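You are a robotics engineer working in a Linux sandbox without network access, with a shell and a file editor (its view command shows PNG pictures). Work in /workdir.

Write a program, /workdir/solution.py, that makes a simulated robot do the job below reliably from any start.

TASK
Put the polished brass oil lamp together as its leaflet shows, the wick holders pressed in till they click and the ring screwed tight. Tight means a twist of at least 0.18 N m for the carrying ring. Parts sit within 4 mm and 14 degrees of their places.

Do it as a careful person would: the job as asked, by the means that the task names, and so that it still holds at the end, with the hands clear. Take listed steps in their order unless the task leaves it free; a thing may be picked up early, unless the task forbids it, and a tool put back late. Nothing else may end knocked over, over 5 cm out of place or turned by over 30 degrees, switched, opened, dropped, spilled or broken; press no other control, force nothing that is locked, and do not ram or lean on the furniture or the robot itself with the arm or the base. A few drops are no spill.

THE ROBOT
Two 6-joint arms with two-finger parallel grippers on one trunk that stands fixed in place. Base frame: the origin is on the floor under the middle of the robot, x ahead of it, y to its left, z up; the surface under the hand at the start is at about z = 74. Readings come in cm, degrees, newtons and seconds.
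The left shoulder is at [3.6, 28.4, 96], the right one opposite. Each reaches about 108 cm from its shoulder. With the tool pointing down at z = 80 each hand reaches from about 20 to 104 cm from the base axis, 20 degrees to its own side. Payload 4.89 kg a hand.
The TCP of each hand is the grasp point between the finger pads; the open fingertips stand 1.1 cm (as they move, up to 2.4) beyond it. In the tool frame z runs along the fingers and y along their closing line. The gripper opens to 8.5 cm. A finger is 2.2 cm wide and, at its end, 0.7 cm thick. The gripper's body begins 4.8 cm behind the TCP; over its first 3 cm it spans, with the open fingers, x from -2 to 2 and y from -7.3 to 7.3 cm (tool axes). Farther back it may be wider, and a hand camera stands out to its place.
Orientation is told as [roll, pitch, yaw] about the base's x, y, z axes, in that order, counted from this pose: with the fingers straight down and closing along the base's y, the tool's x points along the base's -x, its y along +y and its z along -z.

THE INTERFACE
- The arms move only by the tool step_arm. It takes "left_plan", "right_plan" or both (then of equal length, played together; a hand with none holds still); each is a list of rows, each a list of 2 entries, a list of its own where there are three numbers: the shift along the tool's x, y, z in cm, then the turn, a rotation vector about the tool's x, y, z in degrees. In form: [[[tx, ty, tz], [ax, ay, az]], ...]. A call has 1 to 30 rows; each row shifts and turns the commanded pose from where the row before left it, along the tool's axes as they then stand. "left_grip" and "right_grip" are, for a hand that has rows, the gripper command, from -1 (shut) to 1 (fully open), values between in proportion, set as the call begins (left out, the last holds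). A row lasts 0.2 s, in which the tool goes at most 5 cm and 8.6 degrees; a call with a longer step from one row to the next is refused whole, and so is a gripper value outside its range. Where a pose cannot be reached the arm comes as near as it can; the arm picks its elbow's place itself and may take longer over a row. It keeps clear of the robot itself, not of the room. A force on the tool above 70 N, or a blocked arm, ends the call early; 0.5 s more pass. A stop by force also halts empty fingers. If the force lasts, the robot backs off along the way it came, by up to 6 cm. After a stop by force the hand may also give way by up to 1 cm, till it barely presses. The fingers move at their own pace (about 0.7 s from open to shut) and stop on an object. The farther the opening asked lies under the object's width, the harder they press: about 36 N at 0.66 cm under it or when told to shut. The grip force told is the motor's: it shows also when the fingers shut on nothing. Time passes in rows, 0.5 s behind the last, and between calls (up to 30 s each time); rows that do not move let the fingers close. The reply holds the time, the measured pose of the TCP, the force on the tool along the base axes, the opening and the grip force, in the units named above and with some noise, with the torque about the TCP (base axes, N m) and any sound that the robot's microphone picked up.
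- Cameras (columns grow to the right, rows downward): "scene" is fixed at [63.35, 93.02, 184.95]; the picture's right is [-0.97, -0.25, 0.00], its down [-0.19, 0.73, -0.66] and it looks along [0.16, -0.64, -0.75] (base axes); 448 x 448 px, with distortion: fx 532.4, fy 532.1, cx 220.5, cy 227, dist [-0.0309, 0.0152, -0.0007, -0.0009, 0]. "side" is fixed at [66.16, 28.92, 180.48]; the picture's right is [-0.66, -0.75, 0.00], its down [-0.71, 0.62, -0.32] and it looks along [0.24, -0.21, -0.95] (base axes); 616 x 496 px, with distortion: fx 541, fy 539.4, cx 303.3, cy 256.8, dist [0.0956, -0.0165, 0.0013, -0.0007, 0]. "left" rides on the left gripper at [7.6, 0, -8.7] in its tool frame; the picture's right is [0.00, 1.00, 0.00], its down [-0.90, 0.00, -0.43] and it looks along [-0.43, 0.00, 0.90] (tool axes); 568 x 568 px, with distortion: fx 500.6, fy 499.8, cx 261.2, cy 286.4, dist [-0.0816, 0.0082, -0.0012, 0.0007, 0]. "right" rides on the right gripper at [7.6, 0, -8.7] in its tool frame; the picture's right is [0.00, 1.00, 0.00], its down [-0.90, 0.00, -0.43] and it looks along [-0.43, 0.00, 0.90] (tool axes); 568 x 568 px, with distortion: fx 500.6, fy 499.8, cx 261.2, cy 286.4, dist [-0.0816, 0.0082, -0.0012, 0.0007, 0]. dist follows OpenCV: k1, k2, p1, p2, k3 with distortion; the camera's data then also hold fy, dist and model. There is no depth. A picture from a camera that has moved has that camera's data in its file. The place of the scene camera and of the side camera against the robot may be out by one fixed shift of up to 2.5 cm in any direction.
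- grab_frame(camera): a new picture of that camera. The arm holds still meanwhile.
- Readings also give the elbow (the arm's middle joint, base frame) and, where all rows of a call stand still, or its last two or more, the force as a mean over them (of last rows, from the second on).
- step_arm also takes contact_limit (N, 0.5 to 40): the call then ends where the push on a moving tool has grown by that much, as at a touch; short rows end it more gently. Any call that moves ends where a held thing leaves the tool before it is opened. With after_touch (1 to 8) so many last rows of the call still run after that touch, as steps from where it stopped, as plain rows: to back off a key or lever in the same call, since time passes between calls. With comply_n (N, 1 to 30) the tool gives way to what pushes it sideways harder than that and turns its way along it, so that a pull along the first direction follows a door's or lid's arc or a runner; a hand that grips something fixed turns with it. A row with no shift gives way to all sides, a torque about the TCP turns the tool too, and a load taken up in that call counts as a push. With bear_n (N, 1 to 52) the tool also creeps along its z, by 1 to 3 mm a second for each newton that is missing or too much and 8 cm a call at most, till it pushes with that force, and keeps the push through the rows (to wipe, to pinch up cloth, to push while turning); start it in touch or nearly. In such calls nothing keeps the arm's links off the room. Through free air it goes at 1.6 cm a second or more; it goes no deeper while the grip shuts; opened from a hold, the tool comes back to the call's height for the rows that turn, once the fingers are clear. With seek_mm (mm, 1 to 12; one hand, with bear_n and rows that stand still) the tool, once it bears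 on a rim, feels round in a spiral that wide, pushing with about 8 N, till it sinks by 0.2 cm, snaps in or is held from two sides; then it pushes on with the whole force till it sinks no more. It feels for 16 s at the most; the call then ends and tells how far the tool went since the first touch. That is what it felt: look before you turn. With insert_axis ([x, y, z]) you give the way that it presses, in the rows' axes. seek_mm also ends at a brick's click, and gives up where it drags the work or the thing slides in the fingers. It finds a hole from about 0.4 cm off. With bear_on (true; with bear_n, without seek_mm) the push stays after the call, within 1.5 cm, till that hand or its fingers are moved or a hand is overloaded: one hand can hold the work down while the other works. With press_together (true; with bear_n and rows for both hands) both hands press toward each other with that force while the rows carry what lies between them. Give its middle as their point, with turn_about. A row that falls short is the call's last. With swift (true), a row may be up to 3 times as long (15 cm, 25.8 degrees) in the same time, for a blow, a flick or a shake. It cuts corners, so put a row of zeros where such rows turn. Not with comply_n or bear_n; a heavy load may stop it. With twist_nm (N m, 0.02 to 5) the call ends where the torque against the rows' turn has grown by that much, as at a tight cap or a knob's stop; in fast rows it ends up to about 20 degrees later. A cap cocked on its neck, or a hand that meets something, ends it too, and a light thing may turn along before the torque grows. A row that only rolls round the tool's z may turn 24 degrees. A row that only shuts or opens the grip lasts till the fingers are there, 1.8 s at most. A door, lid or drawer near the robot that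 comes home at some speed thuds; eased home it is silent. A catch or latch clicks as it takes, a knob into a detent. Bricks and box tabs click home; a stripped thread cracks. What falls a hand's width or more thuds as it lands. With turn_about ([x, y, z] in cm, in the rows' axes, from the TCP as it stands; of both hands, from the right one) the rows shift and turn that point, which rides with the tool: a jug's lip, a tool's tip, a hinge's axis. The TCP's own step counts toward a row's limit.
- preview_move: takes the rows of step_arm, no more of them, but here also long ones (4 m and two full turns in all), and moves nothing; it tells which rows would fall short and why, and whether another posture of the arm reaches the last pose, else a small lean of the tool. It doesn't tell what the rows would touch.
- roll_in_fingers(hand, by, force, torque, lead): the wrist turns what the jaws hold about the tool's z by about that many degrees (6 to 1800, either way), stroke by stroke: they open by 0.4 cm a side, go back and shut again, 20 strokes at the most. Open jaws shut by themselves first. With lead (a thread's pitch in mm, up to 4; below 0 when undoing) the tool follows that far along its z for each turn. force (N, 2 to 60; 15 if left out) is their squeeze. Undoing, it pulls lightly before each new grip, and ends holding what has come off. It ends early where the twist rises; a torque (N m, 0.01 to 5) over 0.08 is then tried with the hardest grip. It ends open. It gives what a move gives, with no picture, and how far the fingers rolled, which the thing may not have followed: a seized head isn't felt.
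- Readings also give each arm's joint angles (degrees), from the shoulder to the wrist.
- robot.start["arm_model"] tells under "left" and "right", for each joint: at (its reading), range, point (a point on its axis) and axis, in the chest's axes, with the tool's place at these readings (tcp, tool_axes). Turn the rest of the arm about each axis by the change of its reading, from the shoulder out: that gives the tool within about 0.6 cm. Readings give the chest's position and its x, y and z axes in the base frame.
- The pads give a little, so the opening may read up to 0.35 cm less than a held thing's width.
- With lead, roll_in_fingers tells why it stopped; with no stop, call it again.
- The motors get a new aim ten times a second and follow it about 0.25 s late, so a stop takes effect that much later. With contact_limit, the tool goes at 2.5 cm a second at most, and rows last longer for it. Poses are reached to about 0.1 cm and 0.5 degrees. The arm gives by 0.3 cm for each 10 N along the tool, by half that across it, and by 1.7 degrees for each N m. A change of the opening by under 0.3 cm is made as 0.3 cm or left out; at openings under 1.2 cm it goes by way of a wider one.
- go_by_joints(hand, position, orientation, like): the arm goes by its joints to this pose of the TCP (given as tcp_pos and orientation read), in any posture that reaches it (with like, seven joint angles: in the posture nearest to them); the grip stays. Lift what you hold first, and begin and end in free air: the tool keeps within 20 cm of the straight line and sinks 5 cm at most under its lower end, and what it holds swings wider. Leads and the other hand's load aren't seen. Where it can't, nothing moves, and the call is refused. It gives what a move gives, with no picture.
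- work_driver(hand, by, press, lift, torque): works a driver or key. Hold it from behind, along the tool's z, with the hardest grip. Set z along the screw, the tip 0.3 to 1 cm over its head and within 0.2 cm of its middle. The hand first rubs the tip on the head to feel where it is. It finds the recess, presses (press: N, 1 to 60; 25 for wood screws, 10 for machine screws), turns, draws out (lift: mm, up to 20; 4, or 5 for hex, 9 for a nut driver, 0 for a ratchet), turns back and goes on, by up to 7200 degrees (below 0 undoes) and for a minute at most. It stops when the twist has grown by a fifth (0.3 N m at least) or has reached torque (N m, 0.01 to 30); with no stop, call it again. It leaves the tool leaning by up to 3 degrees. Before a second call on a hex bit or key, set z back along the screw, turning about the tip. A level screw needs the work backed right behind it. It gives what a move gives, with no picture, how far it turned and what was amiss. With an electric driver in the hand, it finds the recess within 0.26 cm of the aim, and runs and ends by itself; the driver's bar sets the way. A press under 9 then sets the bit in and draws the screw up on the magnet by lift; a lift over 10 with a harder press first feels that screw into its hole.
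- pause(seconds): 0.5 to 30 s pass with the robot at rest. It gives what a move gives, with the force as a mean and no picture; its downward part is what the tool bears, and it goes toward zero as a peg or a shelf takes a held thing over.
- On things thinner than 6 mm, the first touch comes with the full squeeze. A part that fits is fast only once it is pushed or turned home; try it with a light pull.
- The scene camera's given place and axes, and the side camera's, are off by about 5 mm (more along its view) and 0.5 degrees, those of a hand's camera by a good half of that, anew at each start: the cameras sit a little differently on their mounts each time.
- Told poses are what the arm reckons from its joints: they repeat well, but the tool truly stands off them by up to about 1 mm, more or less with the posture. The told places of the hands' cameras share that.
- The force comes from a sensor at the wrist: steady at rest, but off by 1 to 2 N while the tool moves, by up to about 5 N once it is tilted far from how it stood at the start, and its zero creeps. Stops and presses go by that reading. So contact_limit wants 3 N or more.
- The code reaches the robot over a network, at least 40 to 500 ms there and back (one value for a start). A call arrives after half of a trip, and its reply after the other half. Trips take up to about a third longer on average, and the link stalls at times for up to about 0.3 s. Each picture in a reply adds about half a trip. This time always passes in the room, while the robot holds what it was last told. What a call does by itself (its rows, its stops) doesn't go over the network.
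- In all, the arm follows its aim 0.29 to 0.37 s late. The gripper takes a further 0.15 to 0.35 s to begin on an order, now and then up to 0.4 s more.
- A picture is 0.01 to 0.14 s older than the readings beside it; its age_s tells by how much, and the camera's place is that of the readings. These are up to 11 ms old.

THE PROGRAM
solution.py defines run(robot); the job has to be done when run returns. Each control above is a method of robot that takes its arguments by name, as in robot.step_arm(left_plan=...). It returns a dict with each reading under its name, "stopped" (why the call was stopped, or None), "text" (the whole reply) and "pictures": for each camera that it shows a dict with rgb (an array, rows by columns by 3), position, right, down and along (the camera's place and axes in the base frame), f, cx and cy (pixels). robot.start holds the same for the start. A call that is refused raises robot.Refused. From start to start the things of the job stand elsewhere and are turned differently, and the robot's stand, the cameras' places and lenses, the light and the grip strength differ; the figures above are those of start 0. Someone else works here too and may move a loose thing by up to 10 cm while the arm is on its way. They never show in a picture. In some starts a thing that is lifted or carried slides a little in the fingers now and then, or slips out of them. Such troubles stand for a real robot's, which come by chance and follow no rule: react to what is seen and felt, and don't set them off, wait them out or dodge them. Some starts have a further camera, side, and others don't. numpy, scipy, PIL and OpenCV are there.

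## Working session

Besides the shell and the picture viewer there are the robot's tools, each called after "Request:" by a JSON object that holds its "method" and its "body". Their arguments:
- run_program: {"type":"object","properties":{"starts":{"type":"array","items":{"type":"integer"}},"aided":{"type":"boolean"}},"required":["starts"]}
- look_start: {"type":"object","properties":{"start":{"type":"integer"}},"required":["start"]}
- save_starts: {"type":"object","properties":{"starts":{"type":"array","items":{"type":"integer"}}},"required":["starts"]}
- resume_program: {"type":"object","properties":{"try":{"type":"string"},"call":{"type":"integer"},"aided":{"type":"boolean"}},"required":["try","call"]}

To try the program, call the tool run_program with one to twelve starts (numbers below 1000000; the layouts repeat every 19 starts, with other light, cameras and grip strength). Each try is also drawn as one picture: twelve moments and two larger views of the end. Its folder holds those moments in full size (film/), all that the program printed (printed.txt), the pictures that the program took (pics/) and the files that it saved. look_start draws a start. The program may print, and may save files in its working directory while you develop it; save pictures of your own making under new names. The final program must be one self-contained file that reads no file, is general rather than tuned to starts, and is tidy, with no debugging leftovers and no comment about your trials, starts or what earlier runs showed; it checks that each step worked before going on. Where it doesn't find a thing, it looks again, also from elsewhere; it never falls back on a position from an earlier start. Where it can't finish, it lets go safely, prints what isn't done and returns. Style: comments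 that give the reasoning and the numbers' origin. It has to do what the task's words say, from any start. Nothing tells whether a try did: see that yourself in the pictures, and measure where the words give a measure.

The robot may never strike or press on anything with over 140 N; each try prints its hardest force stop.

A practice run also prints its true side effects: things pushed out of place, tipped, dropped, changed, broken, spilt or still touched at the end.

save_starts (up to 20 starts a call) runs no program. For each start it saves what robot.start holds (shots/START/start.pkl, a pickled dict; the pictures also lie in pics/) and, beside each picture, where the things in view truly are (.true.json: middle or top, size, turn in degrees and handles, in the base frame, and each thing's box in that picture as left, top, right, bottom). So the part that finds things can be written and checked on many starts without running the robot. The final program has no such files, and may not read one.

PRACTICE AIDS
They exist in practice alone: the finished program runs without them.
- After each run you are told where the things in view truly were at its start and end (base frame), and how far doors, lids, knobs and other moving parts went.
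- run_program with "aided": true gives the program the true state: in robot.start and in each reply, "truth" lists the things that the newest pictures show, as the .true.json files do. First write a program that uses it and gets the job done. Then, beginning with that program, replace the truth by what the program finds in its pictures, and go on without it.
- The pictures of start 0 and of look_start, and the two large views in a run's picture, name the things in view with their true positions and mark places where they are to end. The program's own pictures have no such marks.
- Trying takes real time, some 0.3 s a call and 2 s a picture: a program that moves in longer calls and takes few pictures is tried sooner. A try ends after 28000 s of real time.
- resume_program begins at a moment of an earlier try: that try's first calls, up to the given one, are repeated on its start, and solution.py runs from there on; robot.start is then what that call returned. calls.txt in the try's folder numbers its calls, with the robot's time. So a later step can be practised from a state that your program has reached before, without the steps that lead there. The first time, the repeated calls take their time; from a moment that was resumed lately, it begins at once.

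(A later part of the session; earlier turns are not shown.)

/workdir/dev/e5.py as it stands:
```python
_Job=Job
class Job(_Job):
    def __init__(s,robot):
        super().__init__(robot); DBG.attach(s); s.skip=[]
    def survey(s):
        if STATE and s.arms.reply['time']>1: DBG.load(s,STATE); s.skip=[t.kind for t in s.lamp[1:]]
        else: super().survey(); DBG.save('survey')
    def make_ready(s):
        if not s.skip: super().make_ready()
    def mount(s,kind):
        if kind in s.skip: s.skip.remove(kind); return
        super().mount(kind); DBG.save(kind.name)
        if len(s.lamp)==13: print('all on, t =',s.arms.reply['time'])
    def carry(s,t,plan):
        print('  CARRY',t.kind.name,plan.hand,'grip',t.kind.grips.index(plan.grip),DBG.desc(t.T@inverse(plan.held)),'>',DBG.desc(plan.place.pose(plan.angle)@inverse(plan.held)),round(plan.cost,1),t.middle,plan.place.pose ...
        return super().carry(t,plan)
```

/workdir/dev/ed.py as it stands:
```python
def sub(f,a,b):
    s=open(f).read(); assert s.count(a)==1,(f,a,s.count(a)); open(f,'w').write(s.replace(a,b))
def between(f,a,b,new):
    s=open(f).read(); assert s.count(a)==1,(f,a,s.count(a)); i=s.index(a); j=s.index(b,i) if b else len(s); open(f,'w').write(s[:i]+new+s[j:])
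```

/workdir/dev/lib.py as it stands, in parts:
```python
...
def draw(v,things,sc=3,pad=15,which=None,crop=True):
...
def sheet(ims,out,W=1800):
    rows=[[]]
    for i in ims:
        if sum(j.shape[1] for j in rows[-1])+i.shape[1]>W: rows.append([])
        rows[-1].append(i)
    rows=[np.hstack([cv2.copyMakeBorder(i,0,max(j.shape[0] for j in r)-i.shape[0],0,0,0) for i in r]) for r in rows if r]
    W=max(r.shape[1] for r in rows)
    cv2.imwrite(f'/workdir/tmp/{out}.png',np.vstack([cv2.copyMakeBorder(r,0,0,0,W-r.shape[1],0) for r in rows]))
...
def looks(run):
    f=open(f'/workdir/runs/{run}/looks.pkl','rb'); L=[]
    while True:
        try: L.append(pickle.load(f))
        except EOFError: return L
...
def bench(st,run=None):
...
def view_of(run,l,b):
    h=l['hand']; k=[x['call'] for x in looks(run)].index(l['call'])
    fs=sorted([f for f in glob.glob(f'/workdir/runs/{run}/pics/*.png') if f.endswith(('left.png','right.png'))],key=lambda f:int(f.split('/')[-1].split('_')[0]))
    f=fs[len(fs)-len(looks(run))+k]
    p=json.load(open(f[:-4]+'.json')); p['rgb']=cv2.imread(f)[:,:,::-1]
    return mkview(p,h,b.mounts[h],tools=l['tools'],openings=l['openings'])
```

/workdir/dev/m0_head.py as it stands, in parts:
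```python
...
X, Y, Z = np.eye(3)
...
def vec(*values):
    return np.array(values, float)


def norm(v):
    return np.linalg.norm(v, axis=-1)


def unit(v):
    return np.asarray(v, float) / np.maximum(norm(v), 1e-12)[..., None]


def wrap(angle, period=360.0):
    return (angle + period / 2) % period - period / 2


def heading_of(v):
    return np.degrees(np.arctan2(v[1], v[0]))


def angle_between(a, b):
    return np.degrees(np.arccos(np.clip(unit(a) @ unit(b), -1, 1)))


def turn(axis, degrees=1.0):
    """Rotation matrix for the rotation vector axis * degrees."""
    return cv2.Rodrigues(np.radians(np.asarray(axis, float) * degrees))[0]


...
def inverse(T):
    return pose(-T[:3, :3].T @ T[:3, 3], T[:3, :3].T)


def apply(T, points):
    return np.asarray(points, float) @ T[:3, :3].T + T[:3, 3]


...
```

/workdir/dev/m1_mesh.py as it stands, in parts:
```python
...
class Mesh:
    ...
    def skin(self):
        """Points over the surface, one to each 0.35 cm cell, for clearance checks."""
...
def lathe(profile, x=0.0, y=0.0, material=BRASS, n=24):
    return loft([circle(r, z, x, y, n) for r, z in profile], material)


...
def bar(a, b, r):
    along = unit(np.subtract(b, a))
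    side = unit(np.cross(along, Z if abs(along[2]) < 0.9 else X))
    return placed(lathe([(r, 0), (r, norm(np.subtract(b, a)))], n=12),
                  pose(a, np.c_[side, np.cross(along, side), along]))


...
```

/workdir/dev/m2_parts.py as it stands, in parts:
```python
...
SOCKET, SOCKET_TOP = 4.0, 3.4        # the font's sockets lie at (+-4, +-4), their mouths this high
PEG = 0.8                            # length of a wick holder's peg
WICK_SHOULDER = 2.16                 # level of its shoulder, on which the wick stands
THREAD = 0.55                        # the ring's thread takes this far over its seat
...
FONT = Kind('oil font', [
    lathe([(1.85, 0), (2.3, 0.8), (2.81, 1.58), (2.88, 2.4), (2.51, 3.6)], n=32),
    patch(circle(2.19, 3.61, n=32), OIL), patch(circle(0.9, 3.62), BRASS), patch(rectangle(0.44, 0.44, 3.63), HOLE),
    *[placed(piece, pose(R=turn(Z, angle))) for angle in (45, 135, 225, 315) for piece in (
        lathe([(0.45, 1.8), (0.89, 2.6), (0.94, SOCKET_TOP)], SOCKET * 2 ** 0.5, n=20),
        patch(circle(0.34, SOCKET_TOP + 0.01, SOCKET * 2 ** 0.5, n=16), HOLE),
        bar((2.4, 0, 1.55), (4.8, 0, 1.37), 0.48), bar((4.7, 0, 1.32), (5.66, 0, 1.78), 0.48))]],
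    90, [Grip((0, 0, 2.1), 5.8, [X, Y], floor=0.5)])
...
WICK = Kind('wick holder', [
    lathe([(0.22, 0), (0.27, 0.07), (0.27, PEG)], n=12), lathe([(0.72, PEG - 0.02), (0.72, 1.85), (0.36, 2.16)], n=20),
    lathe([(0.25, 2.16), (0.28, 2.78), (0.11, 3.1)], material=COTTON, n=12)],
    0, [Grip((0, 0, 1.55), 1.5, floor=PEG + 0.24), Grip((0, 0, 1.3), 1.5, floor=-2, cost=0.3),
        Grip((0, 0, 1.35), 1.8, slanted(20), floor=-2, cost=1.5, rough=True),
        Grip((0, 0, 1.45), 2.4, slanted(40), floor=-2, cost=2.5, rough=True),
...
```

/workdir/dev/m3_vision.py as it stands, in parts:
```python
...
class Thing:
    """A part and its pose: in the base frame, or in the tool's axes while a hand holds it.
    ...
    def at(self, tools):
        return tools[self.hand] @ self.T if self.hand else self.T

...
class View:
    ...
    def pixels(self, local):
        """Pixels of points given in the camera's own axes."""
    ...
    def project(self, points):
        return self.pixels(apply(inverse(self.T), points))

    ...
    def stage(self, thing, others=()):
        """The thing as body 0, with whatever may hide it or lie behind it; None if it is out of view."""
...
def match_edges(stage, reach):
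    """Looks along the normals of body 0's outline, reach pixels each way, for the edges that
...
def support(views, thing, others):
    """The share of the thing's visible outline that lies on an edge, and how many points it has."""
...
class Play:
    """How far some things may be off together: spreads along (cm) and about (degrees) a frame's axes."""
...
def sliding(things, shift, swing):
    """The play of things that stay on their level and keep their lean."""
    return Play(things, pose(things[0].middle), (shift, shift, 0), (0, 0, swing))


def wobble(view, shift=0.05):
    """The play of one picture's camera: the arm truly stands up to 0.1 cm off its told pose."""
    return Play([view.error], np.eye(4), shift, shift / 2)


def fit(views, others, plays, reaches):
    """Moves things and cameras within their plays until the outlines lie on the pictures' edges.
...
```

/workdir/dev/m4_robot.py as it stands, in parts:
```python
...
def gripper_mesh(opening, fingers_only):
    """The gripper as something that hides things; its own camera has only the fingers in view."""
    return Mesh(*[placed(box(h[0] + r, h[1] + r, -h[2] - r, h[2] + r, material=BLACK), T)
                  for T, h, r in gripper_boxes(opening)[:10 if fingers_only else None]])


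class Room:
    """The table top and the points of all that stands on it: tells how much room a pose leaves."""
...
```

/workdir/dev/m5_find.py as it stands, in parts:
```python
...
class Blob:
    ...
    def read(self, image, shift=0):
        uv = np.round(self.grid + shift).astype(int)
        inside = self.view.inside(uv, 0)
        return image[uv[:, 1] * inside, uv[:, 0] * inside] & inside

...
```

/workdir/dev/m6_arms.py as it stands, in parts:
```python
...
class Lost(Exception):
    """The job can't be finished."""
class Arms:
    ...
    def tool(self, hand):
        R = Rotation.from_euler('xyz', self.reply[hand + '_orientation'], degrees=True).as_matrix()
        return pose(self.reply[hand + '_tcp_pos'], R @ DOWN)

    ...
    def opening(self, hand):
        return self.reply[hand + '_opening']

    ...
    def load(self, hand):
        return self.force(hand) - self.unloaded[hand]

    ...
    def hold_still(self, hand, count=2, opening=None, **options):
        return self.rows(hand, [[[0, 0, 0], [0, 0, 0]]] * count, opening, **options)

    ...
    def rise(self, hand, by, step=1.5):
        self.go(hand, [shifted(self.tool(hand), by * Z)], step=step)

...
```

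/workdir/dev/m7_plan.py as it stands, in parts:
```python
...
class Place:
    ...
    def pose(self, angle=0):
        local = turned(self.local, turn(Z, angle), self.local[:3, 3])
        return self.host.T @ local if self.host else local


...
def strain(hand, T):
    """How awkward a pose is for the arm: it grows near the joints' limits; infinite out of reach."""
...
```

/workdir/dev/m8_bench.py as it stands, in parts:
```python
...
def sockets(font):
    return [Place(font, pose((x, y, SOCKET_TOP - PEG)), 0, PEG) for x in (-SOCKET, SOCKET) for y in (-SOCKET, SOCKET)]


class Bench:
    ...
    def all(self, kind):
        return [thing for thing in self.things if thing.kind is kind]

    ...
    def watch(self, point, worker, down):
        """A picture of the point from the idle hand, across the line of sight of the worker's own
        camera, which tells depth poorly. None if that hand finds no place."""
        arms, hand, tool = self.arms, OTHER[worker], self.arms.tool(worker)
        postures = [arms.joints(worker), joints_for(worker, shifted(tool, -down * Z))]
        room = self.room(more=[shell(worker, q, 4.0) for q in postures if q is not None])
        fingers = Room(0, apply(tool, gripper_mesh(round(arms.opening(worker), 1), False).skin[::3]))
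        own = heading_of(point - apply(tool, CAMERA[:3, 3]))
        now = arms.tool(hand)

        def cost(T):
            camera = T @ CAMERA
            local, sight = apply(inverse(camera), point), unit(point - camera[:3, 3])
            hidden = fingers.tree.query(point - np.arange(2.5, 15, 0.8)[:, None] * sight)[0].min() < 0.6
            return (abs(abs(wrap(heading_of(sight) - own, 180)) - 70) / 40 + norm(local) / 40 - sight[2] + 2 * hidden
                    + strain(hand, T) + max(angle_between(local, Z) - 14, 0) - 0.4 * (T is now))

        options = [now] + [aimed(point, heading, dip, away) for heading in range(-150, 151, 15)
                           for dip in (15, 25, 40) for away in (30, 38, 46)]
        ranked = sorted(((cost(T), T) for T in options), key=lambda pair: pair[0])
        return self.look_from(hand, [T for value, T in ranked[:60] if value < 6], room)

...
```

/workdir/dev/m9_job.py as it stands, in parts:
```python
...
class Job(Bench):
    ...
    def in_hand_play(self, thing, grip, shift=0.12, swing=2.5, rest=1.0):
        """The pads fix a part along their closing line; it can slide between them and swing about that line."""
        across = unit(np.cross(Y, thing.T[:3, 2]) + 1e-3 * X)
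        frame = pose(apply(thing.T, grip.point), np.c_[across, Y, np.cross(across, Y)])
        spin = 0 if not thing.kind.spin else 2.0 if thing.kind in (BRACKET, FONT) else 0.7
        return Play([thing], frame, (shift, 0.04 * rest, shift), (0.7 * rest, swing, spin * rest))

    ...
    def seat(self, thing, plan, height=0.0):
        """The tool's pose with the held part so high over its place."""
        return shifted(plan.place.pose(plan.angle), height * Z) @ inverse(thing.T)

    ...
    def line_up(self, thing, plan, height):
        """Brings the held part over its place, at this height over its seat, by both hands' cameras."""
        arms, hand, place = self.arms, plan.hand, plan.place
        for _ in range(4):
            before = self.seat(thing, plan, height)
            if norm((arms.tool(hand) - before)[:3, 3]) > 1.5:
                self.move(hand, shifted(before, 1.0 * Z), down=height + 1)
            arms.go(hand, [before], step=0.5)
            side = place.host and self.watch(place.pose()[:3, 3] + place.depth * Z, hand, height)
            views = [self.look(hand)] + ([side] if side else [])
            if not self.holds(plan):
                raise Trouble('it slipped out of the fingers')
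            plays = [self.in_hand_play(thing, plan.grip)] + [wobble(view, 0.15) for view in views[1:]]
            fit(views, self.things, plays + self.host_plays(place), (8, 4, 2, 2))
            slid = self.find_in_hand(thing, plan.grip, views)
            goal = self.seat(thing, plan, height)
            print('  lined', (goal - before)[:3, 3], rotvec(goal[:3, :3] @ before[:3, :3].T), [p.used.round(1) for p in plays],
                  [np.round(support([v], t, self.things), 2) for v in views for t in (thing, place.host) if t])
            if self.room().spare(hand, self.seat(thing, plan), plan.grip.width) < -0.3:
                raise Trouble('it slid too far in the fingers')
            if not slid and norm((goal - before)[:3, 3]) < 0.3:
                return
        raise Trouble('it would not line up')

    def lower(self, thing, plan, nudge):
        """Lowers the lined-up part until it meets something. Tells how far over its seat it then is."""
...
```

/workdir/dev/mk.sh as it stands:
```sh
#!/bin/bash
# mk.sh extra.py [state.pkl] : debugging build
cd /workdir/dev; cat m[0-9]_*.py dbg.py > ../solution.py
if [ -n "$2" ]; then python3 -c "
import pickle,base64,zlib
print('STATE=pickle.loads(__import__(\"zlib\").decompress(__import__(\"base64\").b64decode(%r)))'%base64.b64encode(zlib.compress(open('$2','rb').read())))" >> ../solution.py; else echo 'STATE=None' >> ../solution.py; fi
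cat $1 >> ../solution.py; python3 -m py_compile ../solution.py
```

View /workdir/tmp/a.png

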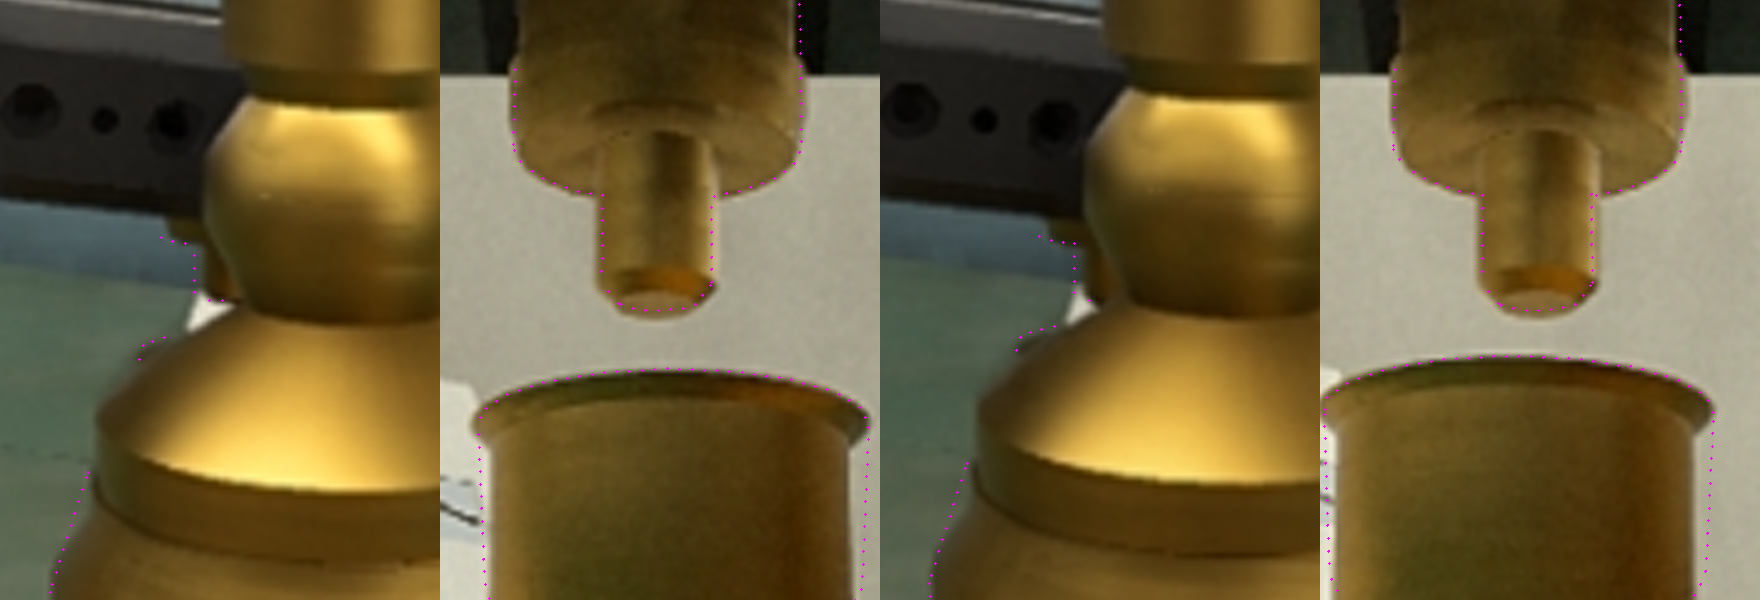

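```bash
cd /workdir/dev; cat geomfit.py | head -60; cat > t1.py <<'E'
exec(open('lib.py').read())
run='013_start3'
L=looks(run)
ims=[]
for k,l in enumerate(L[:-1]):
    b=bench(l); w=[t for t in b.things if t.hand and t.kind is WICK]
    if not w or w[0].at(l['tools'])[2,3]<86 or l['call']<425: continue
    kb=k+1 if l['hand']==w[0].hand else k+2
    b=bench(L[kb]); v=view_of(run,l,b)
    tools=L[kb]['tools']; w=Thing(WICK,w[0].T); w.hand=[t for t in bench(l).things if t.hand][0].hand
    c=v.project(apply(w.at(v.tools),vec(0,0,-0.5)[None]))[0]
    sc=3 if l['hand']==w.hand else 7; im=draw(v,b.lamp+[w],sc=sc,which=[w]+b.all(FONT),crop=False)[::-1,::-1]
    x,y=(c*sc).astype(int); ims.append(im[max(y-300,0):y+300,max(x-150,0):x+150][::-1,::-1])
sheet(ims,'a')
E
python3 t1.py
```

```text
import pickle,glob,sys
for f in ('m0_head','m1_mesh','m3_vision'): exec(open(f'/workdir/dev/{f}.py').read())
np.set_printoptions(precision=2,suppress=True,linewidth=200)
def load(run,name):
    return pickle.load(open(glob.glob(f'/workdir/runs/{run}*/v_{name}.pkl')[0],'rb'))
S=4.1
G={
'baluster':(dict(r0=1.55,h0=.4,r1=1.0,h1=.85,r2=1.5,h2=1.5,r3=1.75,h3=2.3,r4=1.55,h4=3.1,r5=1.05,h5=4.0,r6=1.45,h6=4.2,hole=.65),
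  lambda g:Mesh(lathe([(g['r0'],0)]+[(g[f'r{i}'],g[f'h{i}']) for i in range(7)]+[(g['r6'],4.6)]),patch(circle(g['hole'],4.61),HOLE))),
'lid':(dict(r0=2.45,h0=.45,r1=.95,h1=1.8,r2=1.25,h2=2.4,r3=1.4,h3=3.0,r4=1.0,h4=3.8,r5=1.1,h5=3.9,hole=.65),
  lambda g:Mesh(lathe([(g['r0'],0)]+[(g[f'r{i}'],g[f'h{i}']) for i in range(6)]+[(g['r5'],4.2)],n=32),patch(circle(g['hole'],4.21),HOLE))),
'pan':(dict(r0=5.3,r1=6.2,h1=.5,h2=.8,hub=1.15,hole=.65,H=1.8),
  lambda g:Mesh(lathe([(g['r0'],0),(g['r1'],g['h1']),(g['r1'],g['h2']),(5,.3)],n=64),lathe([(g['hub'],0),(g['hub'],g['H'])]),patch(circle(g['hole'],g['H']+.01),HOLE))),
'bracket':(dict(hub=1.25,H=1.4,w=.3,a0=.2,a1=1.0,e=7.6,ex=.65,ey=1.0,eH=1.4,hole=.45,sx=.28,sy=.6),
  lambda g:Mesh(lathe([(g['hub'],0),(g['hub'],g['H'])]),box(7.2,g['w'],g['a0'],g['a1']),patch(rectangle(g['hole'],g['hole'],g['H']+.01),HOLE),
   *[q for s in (-1,1) for q in (box(g['ex'],g['ey'],0,g['eH'],s*g['e']),patch(rectangle(g['sx'],g['sy'],g['eH']+.01,s*g['e']),HOLE))])),
'font':(dict(r0=1.3,r1=2.3,h1=.8,r2=2.75,h2=1.7,r3=2.7,h3=2.4,r4=2.3,H=3.4,oil=2.0,boss=.85,hole=.45,S=4.1,cup=.85,cz=2.5,cH=3.6,sock=.33,a0=1.5,e=5.0,ez=1.4,ar=.4,cb=2.1),
  lambda g:Mesh(lathe([(g['r0'],0),(g['r1'],g['h1']),(g['r2'],g['h2']),(g['r3'],g['h3']),(g['r4'],g['H'])],n=32),patch(circle(g['oil'],g['H']+.01,n=32),OIL),patch(circle(g['boss'],g['H']+.02),BRASS),patch(rectangle(g['hole'],g['hole'],g['H']+.03),HOLE),
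   *[placed(q,pose(R=turn(Z,45+90*k))) for k in range(4) for q in (lathe([(.45,g['cb']),(g['cup']-.05,g['cz']),(g['cup'],g['cH'])],g['S']*2**.5),patch(circle(g['sock'],g['cH']+.01,g['S']*2**.5),HOLE),bar((2.4,0,g['a0']),(g['e'],0,g['ez']),g['ar']),bar((g['e']-.1,0,g['ez']-.05),(g['S']*2**.5,0,g['cb']),g['ar']))])),
'wick':(dict(peg=.27,z1=.75,r=.73,z2=1.9,r3=.5,z3=2.15,w=.29,z4=2.75,w2=.12),
  lambda g:Mesh(lathe([(g['peg']-.05,0),(g['peg'],.07),(g['peg'],g['z1'])],n=16),lathe([(g['r'],g['z1']),(g['r'],g['z2']),(g['r3'],g['z3'])]),lathe([(g['w']-.03,g['z3']),(g['w'],g['z4']),(g['w2'],3.1)],material=COTTON,n=16))),
'ring':(dict(r=1.3,h=1.1,R=1.75,t=.35,z=3.3,hole=.35,nk=.6),
  lambda g:Mesh(lathe([(g['r'],0),(g['r'],g['h']),(g['nk'],g['h']+.1),(g['nk']-.1,1.5)]),hoop(g['R'],g['t'],g['z']))),
'foot':(dict(r=6.7,h=.4,r1=4.5,h1=1.4,r2=1.6,h2=2.4,c=1.55,ch=2.9,rod=.4,z1=17.2,z2=18,tip=.3,H=19),
  lambda g:Mesh(lathe([(g['r'],0),(g['r'],g['h']),(g['r1'],g['h1']),(g['r2'],g['h2']),(g['c'],g['h2']+.01),(g['c'],g['ch'])],n=64),loft([rectangle(g['rod'],g['rod'],2),rectangle(g['rod'],g['rod'],g['z1']),rectangle(g['tip']*.75,g['tip']*.75,g['z2'])],BRASS),lathe([(g['tip'],g['z2']-.2),(g['tip'],g['H']-.06),(g['tip']-.05,g['H'])],n=16))),
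'shade':(dict(t=.1,w0=.7,z0=2.3,w1=2.4,z1=3.9,w2=2.5,z2=7.7,w3=1.3,z3=7.3,H=8.7,cx=.38,cy=.8,c0=1.3,c1=2.3),
  lambda g:Mesh(loft([[(x,y,z) for y,z in ((g['w0'],g['z0']),(g['w1'],g['z1']),(g['w2'],g['z2']),(g['w3'],g['z3']),(0,g['H']),(-g['w3'],g['z3']),(-g['w2'],g['z2']),(-g['w1'],g['z1']),(-g['w0'],g['z0']))] for x in (-g['t'],g['t'])],BRASS),box(g['cx'],g['cy'],g['c0'],g['c1']))),
}
def up(x,y,yaw,z=74): return pose((x,y,z),turn(Z,yaw))
def lying(c,head,tilt,mid):
    R=turn(Z,head)@turn(Y,tilt)@turn(Z,90); return pose(vec(*c)-R@vec(0,0,mid),R)
P={'baluster':[up(75.8,8.1,0)],'lid':[up(77.5,40.2,0)],'pan':[up(87.3,26.9,0)],'bracket':[up(88.2,45.2,58)],'font':[up(92.2,-17.6,-51)],'foot':[up(86,5,0)],
 'shade':[up(90,-34.8,-90,74.3),up(90,-29.2,-90,74.3)],
 'wick':[lying((75.7,19.2,74.73),57,90,1.55),lying((79.1,-34.2,74.73),119,90,1.55),lying((74.7,1.5,74.73),-101,90,1.55),lying((87.9,-6,74.73),154,90,1.55)],
 'ring':[lying((78,-24.2,74.9),23,103,2.7)]}
VL=[('004',n) for n in 'rod1 rod2 bal wick pan lid bracket'.split()]+[('005',n) for n in 'bal2 lid2 pan2'.split()]
VR=[('004',n) for n in 'ring font shade'.split()]+[('005',n) for n in 'font2 shade2 shade3 wick2 ring2 ring3'.split()]
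views={n:View(load(r,n)['pic'],np.eye(4)) for r,n in VL+VR}
side={n:0 for r,n in VL}|{n:1 for r,n in VR}
st=pickle.load(open('/workdir/shots/0/start.pkl','rb'))
for i,h in enumerate(HANDS): views[h]=View(st['pictures'][h],np.eye(4)); side[h]=i
def draw(v,bodies,sc=3,pad=15,which=None):
    im=cv2.resize(v.rgb[:,:,::-1].astype(np.uint8),None,fx=sc,fy=sc,interpolation=cv2.INTER_CUBIC); al=[]
    st=Stage(v,bodies)
    for n in (which or range(len(bodies))):
        own,*_=st.outline(n,2.5)
        if not len(own): continue
        uv=(v.project(apply(bodies[n][1],own))+.5)*sc-.5; al.append(uv)
        for p in uv: cv2.circle(im,(int(p[0]*4),int(p[1]*4)),4,(255,0,255),-1,shift=2)
    al=np.vstack(al); lo=np.maximum(al.min(0)-pad,0).astype(int); hi=(al.max(0)+pad).astype(int)
    return np.ascontiguousarray(im[lo[1]:hi[1],lo[0]:hi[0]][::-1,::-1])
def sheet(ims,out,W=1800):
    rows=[[]]
    for i in ims:
        if sum(j.shape[1] for j in rows[-1])+i.shape[1]>W: rows.append([])
        rows[-1].append(i)
    rows=[np.hstack([cv2.copyMakeBorder(i,0,max(j.shape[0] for j in r)-i.shape[0],0,0,0) for i in r]) for r in rows if r]
    W=max(r.shape[1] for r in rows)
    cv2.imwrite(f'/workdir/tmp/{out}.png',np.vstack([cv2.copyMakeBorder(r,0,0,0,W-r.shape[1],0) for r in rows]))
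if __name__=='__main__':
```

View /workdir/tmp/a.png

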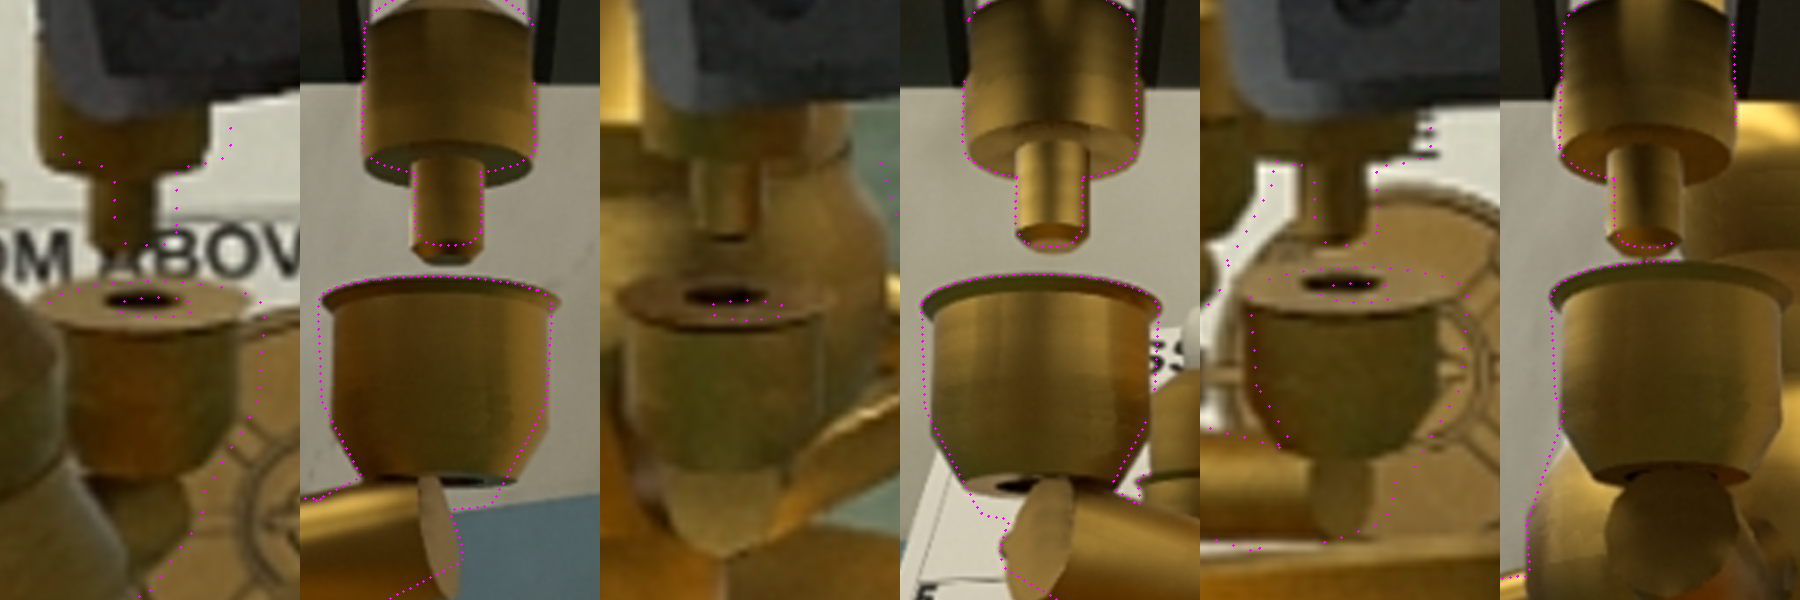

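```bash
cd /workdir/dev; python3 - <<'E'
exec(open('ed.py').read())
sub('m2_parts.py',"lathe([(0.22, 0), (0.27, 0.07), (0.27, PEG)], n=12), lathe([(0.72, PEG - 0.02), (0.72, 1.85), (0.36, 2.16)], n=20),",
 "lathe([(0.2, 0), (0.3, 0.1), (0.3, PEG)], n=16), lathe([(0.75, PEG), (0.75, 1.85), (0.36, 2.16)]),")
sub('m2_parts.py',"lathe([(0.45, 1.8), (0.89, 2.6), (0.94, SOCKET_TOP)], SOCKET * 2 ** 0.5, n=20),","lathe([(0.6, 1.9), (0.87, 2.35), (0.87, 3.28), (0.98, SOCKET_TOP)], SOCKET * 2 ** 0.5),")
E
cat > t_geo.py <<'E'
exec(open('lib.py').read())
groups=[]
for run in ('013_start3','012_start3','011_start3'):
  L=looks(run)
  for k,l in enumerate(L[:-1]):
    b=bench(l); w=[t for t in b.things if t.hand and t.kind is WICK]
    if not w or w[0].at(l['tools'])[2,3]<86 or l['hand']!=w[0].hand or L[k-1]['hand']==l['hand'] or (run[:3]=='011' and l['call']>400): continue
    views=[view_of(run,l,b),view_of(run,L[k-1],b)]; groups.append((b,w[0],views))
res={'wick':[],'font':[]}; ims=[]
for b,w,views in groups:
    font=b.all(FONT)[0]
    plays=[b.in_hand_play(w,WICK.grips[0],rest=2),wobble(views[1],.2),Play(b.lamp,b.lamp[0].T,(.15,.15,.1),(.1,.1,1.5)),sliding([font],.05,2)]
    fit(views,b.things,plays,(8,4,3,2,2))
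    for name,t in (('wick',w),('font',font)):
      for v in views[:1]:
        st=v.stage(t,b.things); own,normal,uv,found=match_edges(st,4)
        T=st.bodies[0][1]; loc=apply(inverse(v.T),apply(T,own)); miss=((uv-v.pixels(loc))*normal).sum(1)*loc[:,2]/v.f[0]
        c=np.zeros((len(own),2)) if name=='wick' else np.sign(own[:,:2])*SOCKET
        r=norm(own[:,:2]-c); axis=np.c_[c,own[:,2]]
        out=v.project(apply(T,own))-v.project(apply(T,axis)); cosn=(unit(out)*normal).sum(1)
        up=v.project(apply(T,own+.1*Z))-v.project(apply(T,own)); cosu=(unit(up)*normal).sum(1)
        for i in np.flatnonzero(found&(r<1.1)): res[name].append((own[i,2],r[i],miss[i]*np.sign(cosn[i]),abs(cosu[i]),miss[i]*np.sign(cosu[i])))
    print([np.round(support([v],t,b.things),2) for v in views for t in (w,font)],(w.at(views[0].tools)[:3,3]-min([p.pose()[:3,3] for p in sockets(font)],key=lambda p:norm(p-w.at(views[0].tools)[:3,3]))), plays[1].used[:3]*.2)
    if len(ims)<6:
      for v in views:
        c=v.project(apply(w.at(v.tools),vec(0,0,0.3)[None]))[0]; sc=2.5 if v is views[0] else 6
        im=draw(v,b.things,sc=sc,which=[w,font],crop=False)[::-1,::-1]; x,y=(c*sc).astype(int); ims.append(im[max(y-350,0):y+350,max(x-150,0):x+150][::-1,::-1])
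sheet(ims,'a')
for name,a in res.items():
    a=np.array(a); print(name)
    for z in np.arange(-.05,3.5,.15):
        m=(a[:,0]>=z)&(a[:,0]<z+.15); s=m&(a[:,3]<.6); u=m&(a[:,3]>.85)
        if m.sum()>8: print(f' z{z+.07:.2f} r{np.median(a[m,1]):.2f} side n{s.sum()} {np.median(a[s,2]) if s.any() else 0:+.3f}  up n{u.sum()} {np.median(a[u,4]) if u.any() else 0:+.3f}')
E
python3 t_geo.py
```

```text
[array([ 0.8, 98. ]), array([  0.73, 228.  ]), array([ 0.9, 10. ]), array([  0.72, 202.  ])] [0.08 0.03 1.48] [0.05 0.06 0.04]
[array([ 0.78, 99.  ]), array([  0.71, 228.  ]), array([1., 9.]), array([  0.73, 198.  ])] [-0.05 -0.07  1.41] [0.07 0.07 0.05]
[array([ 0.78, 99.  ]), array([  0.72, 228.  ]), array([ 1., 11.]), array([  0.69, 203.  ])] [0.05 0.08 1.46] [0.05 0.08 0.06]
[array([  0.78, 106.  ]), array([  0.73, 198.  ]), array([ 1., 20.]), array([  0.69, 224.  ])] [0.13 0.07 1.26] [-0.13 -0.05 -0.12]
[array([ 0.79, 97.  ]), array([  0.8, 187. ]), array([0., 0.]), array([  0.87, 106.  ])] [ 0.01 -0.06  1.38] [-0.24 -0.11 -0.2 ]
[array([ 0.72, 80.  ]), array([  0.72, 311.  ]), array([ 0.81, 16.  ]), array([  0.59, 144.  ])] [-0.18  0.15  1.26] [-0.17 -0.09 -0.24]
[array([ 0.77, 99.  ]), array([  0.69, 220.  ]), array([ 1., 11.]), array([  0.73, 201.  ])] [0.04 0.08 1.49] [0.06 0.06 0.05]
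[array([ 0.69, 64.  ]), array([  0.93, 146.  ]), array([ 0.9, 10. ]), array([  0.84, 226.  ])] [-0.01  0.11  1.41] [0.01 0.05 0.03]
[array([ 0.69, 61.  ]), array([  0.92, 256.  ]), array([ 1., 17.]), array([  0.9, 236. ])] [-0.02 -0.02  1.53] [-0.08  0.08  0.  ]
[array([  0.81, 104.  ]), array([  0.77, 198.  ]), array([ 1., 19.]), array([  0.72, 222.  ])] [0.06 0.01 1.4 ] [-0.11 -0.06 -0.14]
[array([  0.79, 101.  ]), array([  0.68, 221.  ]), array([0., 0.]), array([  0.86, 102.  ])] [ 0.04 -0.32  1.37] [-0.27 -0.1  -0.22]
[array([  0.8, 103. ]), array([  0.67, 271.  ]), array([ 1., 10.]), array([  0.81, 102.  ])] [-0.19 -0.06  1.37] [-0.21 -0.11 -0.2 ]
[array([ 0.74, 47.  ]), array([  0.88, 120.  ]), array([0.89, 9.  ]), array([  0.89, 120.  ])] [-0.31  0.    1.34] [ 0.04  0.07 -0.09]
[array([ 0.77, 98.  ]), array([  0.7, 223. ]), array([ 1., 10.]), array([  0.74, 203.  ])] [0.13 0.04 1.49] [0.05 0.08 0.09]
[array([  0.76, 100.  ]), array([  0.7, 220. ]), array([ 1., 10.]), array([  0.76, 200.  ])] [0.07 0.06 1.45] [0.04 0.06 0.09]
[array([  0.78, 100.  ]), array([  0.7, 228. ]), array([1., 8.]), array([  0.73, 199.  ])] [-0.03 -0.05  1.39] [0.06 0.07 0.06]
wick
 z0.02 r0.20 side n0 +0.000  up n69 -0.034
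 z0.17 r0.30 side n55 -0.010  up n6 -0.005
 z0.32 r0.30 side n46 -0.010  up n0 +0.000
 z0.47 r0.30 side n48 -0.011  up n0 +0.000
 z0.77 r0.75 side n38 -0.038  up n129 -0.011
 z0.92 r0.75 side n46 -0.029  up n0 +0.000
 z1.07 r0.75 side n48 -0.010  up n0 +0.000
 z1.22 r0.75 side n46 -0.020  up n0 +0.000
 z1.37 r0.75 side n32 -0.029  up n0 +0.000
 z1.52 r0.75 side n23 -0.036  up n0 +0.000
 z1.67 r0.75 side n23 -0.050  up n0 +0.000
 z1.82 r0.75 side n37 -0.051  up n31 +0.007
 z1.97 r0.59 side n0 +0.000  up n55 +0.007
 z2.12 r0.36 side n9 +0.005  up n147 +0.023
 z2.27 r0.26 side n23 +0.013  up n0 +0.000
 z2.42 r0.26 side n28 -0.074  up n0 +0.000
 z2.57 r0.27 side n20 -0.041  up n0 +0.000
 z2.72 r0.28 side n28 -0.044  up n0 +0.000
font
 z0.92 r0.79 side n16 -0.001  up n102 -0.018
 z1.07 r0.45 side n1 +0.032  up n35 -0.073
 z1.22 r0.36 side n5 +0.019  up n8 +0.020
 z1.37 r0.31 side n23 +0.013  up n12 +0.028
 z1.52 r0.65 side n32 +0.010  up n2 +0.120
 z1.67 r0.46 side n34 -0.050  up n2 +0.064
 z1.82 r0.94 side n8 -0.005  up n57 +0.052
 z1.97 r0.60 side n48 -0.057  up n119 +0.071
 z2.12 r0.74 side n65 -0.042  up n0 +0.000
 z2.27 r0.83 side n70 -0.045  up n0 +0.000
 z2.42 r0.87 side n103 -0.035  up n7 -0.001
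 z2.57 r0.87 side n67 -0.008  up n0 +0.000
 z2.72 r0.87 side n67 -0.010  up n0 +0.000
 z2.87 r0.87 side n66 -0.008  up n0 +0.000
 z3.02 r0.87 side n67 -0.010  up n0 +0.000
 z3.17 r0.87 side n70 -0.010  up n0 +0.000
 z3.32 r0.97 side n43 -0.024  up n53 -0.006
 z3.47 r0.97 side n178 -0.008  up n372 -0.008
```

View /workdir/tmp/a.png

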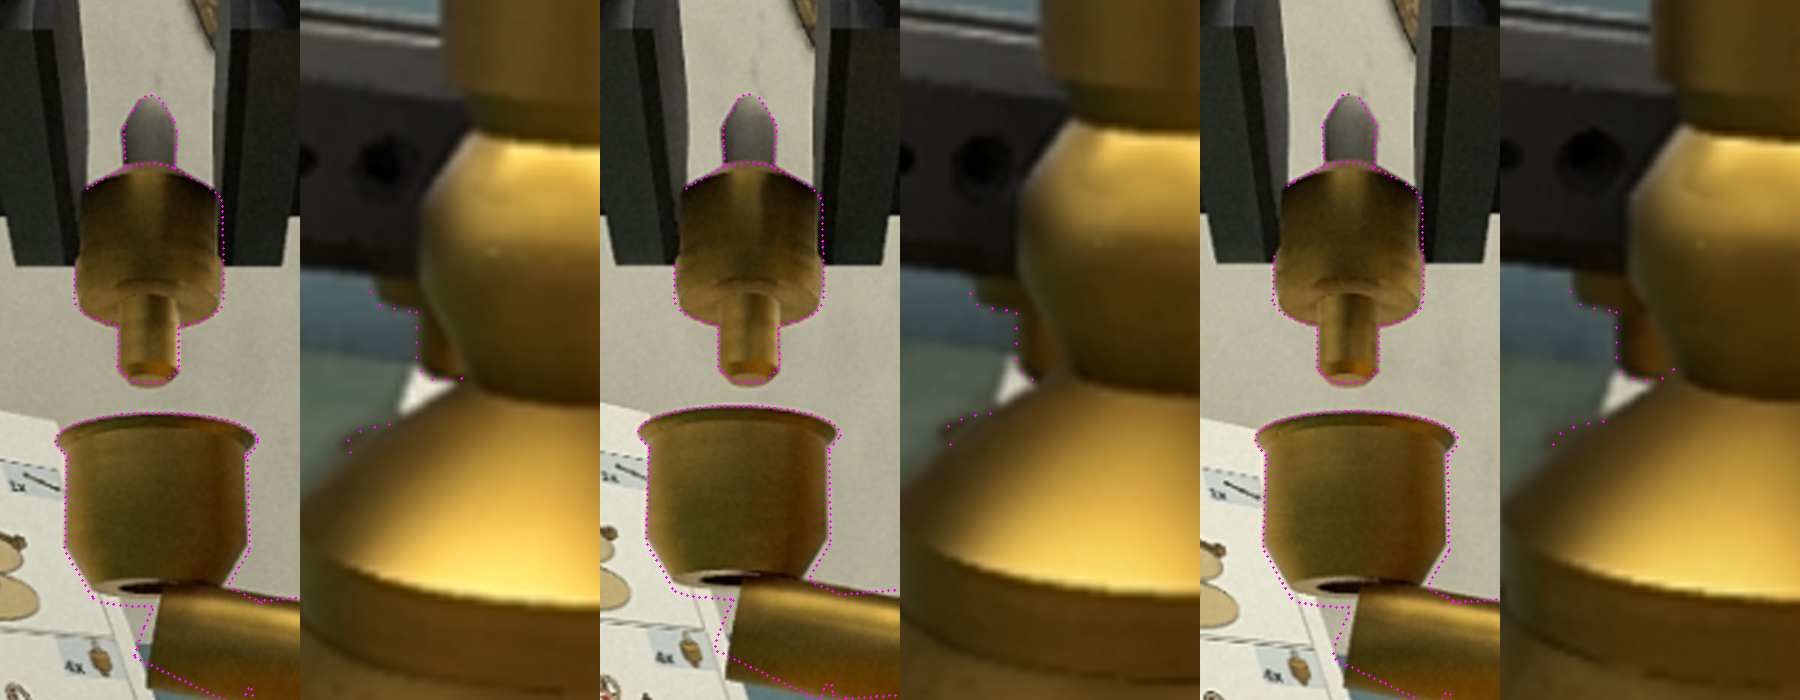

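```bash
cd /workdir/dev; python3 - <<'E'
exec(open('ed.py').read())
sub('m2_parts.py',"lathe([(0.2, 0), (0.3, 0.1), (0.3, PEG)], n=16), lathe([(0.75, PEG), (0.75, 1.85), (0.36, 2.16)]),",
 "lathe([(0.2, 0), (0.29, 0.1), (0.29, PEG)], n=16), lathe([(0.73, PEG + 0.02), (0.73, 1.88), (0.36, 2.2)]),")
sub('m2_parts.py',"lathe([(0.25, 2.16), (0.28, 2.78), (0.11, 3.1)]","lathe([(0.25, 2.2), (0.25, 2.78), (0.11, 3.1)]")
sub('m2_parts.py',"WICK_SHOULDER = 2.16 ","WICK_SHOULDER = 2.2  ")
sub('m2_parts.py',"lathe([(0.6, 1.9), (0.87, 2.35), (0.87, 3.28), (0.98, SOCKET_TOP)], SOCKET * 2 ** 0.5),","lathe([(0.58, 2.0), (0.86, 2.47), (0.86, 3.28), (0.97, SOCKET_TOP)], SOCKET * 2 ** 0.5),")
sub('m2_parts.py',"bar((4.7, 0, 1.32), (5.66, 0, 1.78), 0.48)","bar((4.7, 0, 1.32), (5.55, 0, 1.7), 0.46)")
sub('m8_bench.py',"""        fingers = Room(0, apply(tool, gripper_mesh(round(arms.opening(worker), 1), False).skin[::3]))
""","""        lamp = np.vstack([apply(t.T, t.kind.mesh.skin) for t in self.lamp])
        brass = cKDTree(lamp)
        solid = cKDTree(np.vstack([lamp, apply(tool, gripper_mesh(round(arms.opening(worker), 1), False).skin[::3])]))
        steps = np.arange(2.5, 15, 0.7)[:, None]
""")
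sub('m8_bench.py',"""            hidden = fingers.tree.query(point - np.arange(2.5, 15, 0.8)[:, None] * sight)[0].min() < 0.6
            return (abs(abs(wrap(heading_of(sight) - own, 180)) - 70) / 40 + norm(local) / 40 - sight[2] + 2 * hidden
                    + strain(hand, T) + max(angle_between(local, Z) - 14, 0) - 0.4 * (T is now))
""","""            # Nothing should hide the point, and brass shows no outline against brass.
            hidden, backed = (tree.query(point + way * steps * sight, distance_upper_bound=1)[0].min() < 0.7
                              for tree, way in ((solid, -1), (brass, 1)))
            return (abs(abs(wrap(heading_of(sight) - own, 180)) - 70) / 40 + norm(local) / 40 - sight[2] + 2 * hidden
                    + 0.8 * backed + strain(hand, T) + max(angle_between(local, Z) - 14, 0) - 0.4 * (T is now))
""")
sub('m9_job.py',"self.watch(place.pose()[:3, 3] + place.depth * Z, hand, height)","self.watch(place.pose()[:3, 3] + (height + 0.2) * Z, hand, height)")
E
cat e5.py > e6.py; cat >> e6.py <<'E'
    def put(s,thing,plan):
        arms,hand=s.arms,plan.hand; height=plan.place.depth+.6
        for k,(r,a) in enumerate([(0,0),(.22,0),(.22,90),(.22,180),(.22,270),(.35,45),(.35,225)]):
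            s.line_up(thing,plan,height)
            h=s.lower(thing,plan,turn(Z,a)@X*r)
            if h>.45:
                t0=arms.reply['time']
                st=arms.hold_still(hand,2,bear_n=7,seek_mm=5,insert_axis=(-Z@arms.tool(hand)[:3,:3]).tolist())
                print('  SEEK',r,a,st,(arms.tool(hand)-s.seat(thing,plan))[:3,3],arms.load(hand),round(arms.reply['time']-t0,1),arms.heard)
            arms.rise(hand,1.6,.3)
        raise Lost('done')
E
./mk.sh e6.py ../runs/011_start3/state_328.pkl
```

```text
(no output)
```

Request:
{"method": "resume_program", "body": {"try": "011_start3", "call": 328, "aided": true}}

```text
start 3: the program ran to its end; ended at 834 s after 92 calls; force stops 0; side effects: wj wick3 is still touched; picture: runs/014_start3/film.png
truly, at the start (base frame, cm): baluster middle [74.9, 33.6, 76.3], turned 36.0 degrees; drip pan middle [92.0, 32.1, 74.9], turned -119.0 degrees; shade bracket middle [62.2, 42.2, 74.7], turned -103.0 degrees; oil font middle [90.4, -13.7, 75.8], turned 15.0 degrees; font lid middle [68.8, 11.0, 76.1], turned 116.0 degrees; lamp shade middle [85.0, -24.2, 78.6], turned -90.0 degrees; lamp shade middle [85.0, -29.8, 78.6], turned -90.0 degrees; wick holder middle [81.0, -15.3, 74.7], turned -15.0 degrees; wick holder middle [75.0, -7.4, 74.7], turned 98.0 degrees; wick holder middle [64.5, -25.0, 74.7], turned 88.0 degrees; wick holder middle [71.6, -4.4, 74.7], turned 91.0 degrees; carrying ring middle [61.0, 21.1, 74.9], turned 68.0 degrees; lamp foot middle [81.0, 10.0, 83.5], turned -90.0 degrees
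truly, at the end (base frame, cm): drip pan middle [81.0, 10.0, 82.1], turned -136.0 degrees; shade bracket middle [81.0, 10.0, 83.7], turned -92.0 degrees; oil font middle [81.0, 10.0, 86.2], turned -2.0 degrees; font lid middle [81.0, 10.0, 90.1], turned 114.0 degrees; lamp shade middle [85.0, -24.2, 78.6], turned -90.0 degrees; lamp shade middle [85.0, -29.8, 78.6], turned -90.0 degrees; wick holder middle [81.0, -15.3, 74.7], turned -15.0 degrees; wick holder middle [75.0, -7.4, 74.7], turned 98.0 degrees; wick holder middle [64.5, -25.0, 74.7], turned 88.0 degrees; wick holder middle [47.3, 52.1, 103.8], turned 154.0 degrees; carrying ring middle [81.1, 10.0, 94.9], turned 40.0 degrees
373 wick holder: it slid too far in the fingers
418 Stopped: done. Not on the lamp: wick holder, wick holder, wick holder, wick holder, lamp shade, lamp shade.
```

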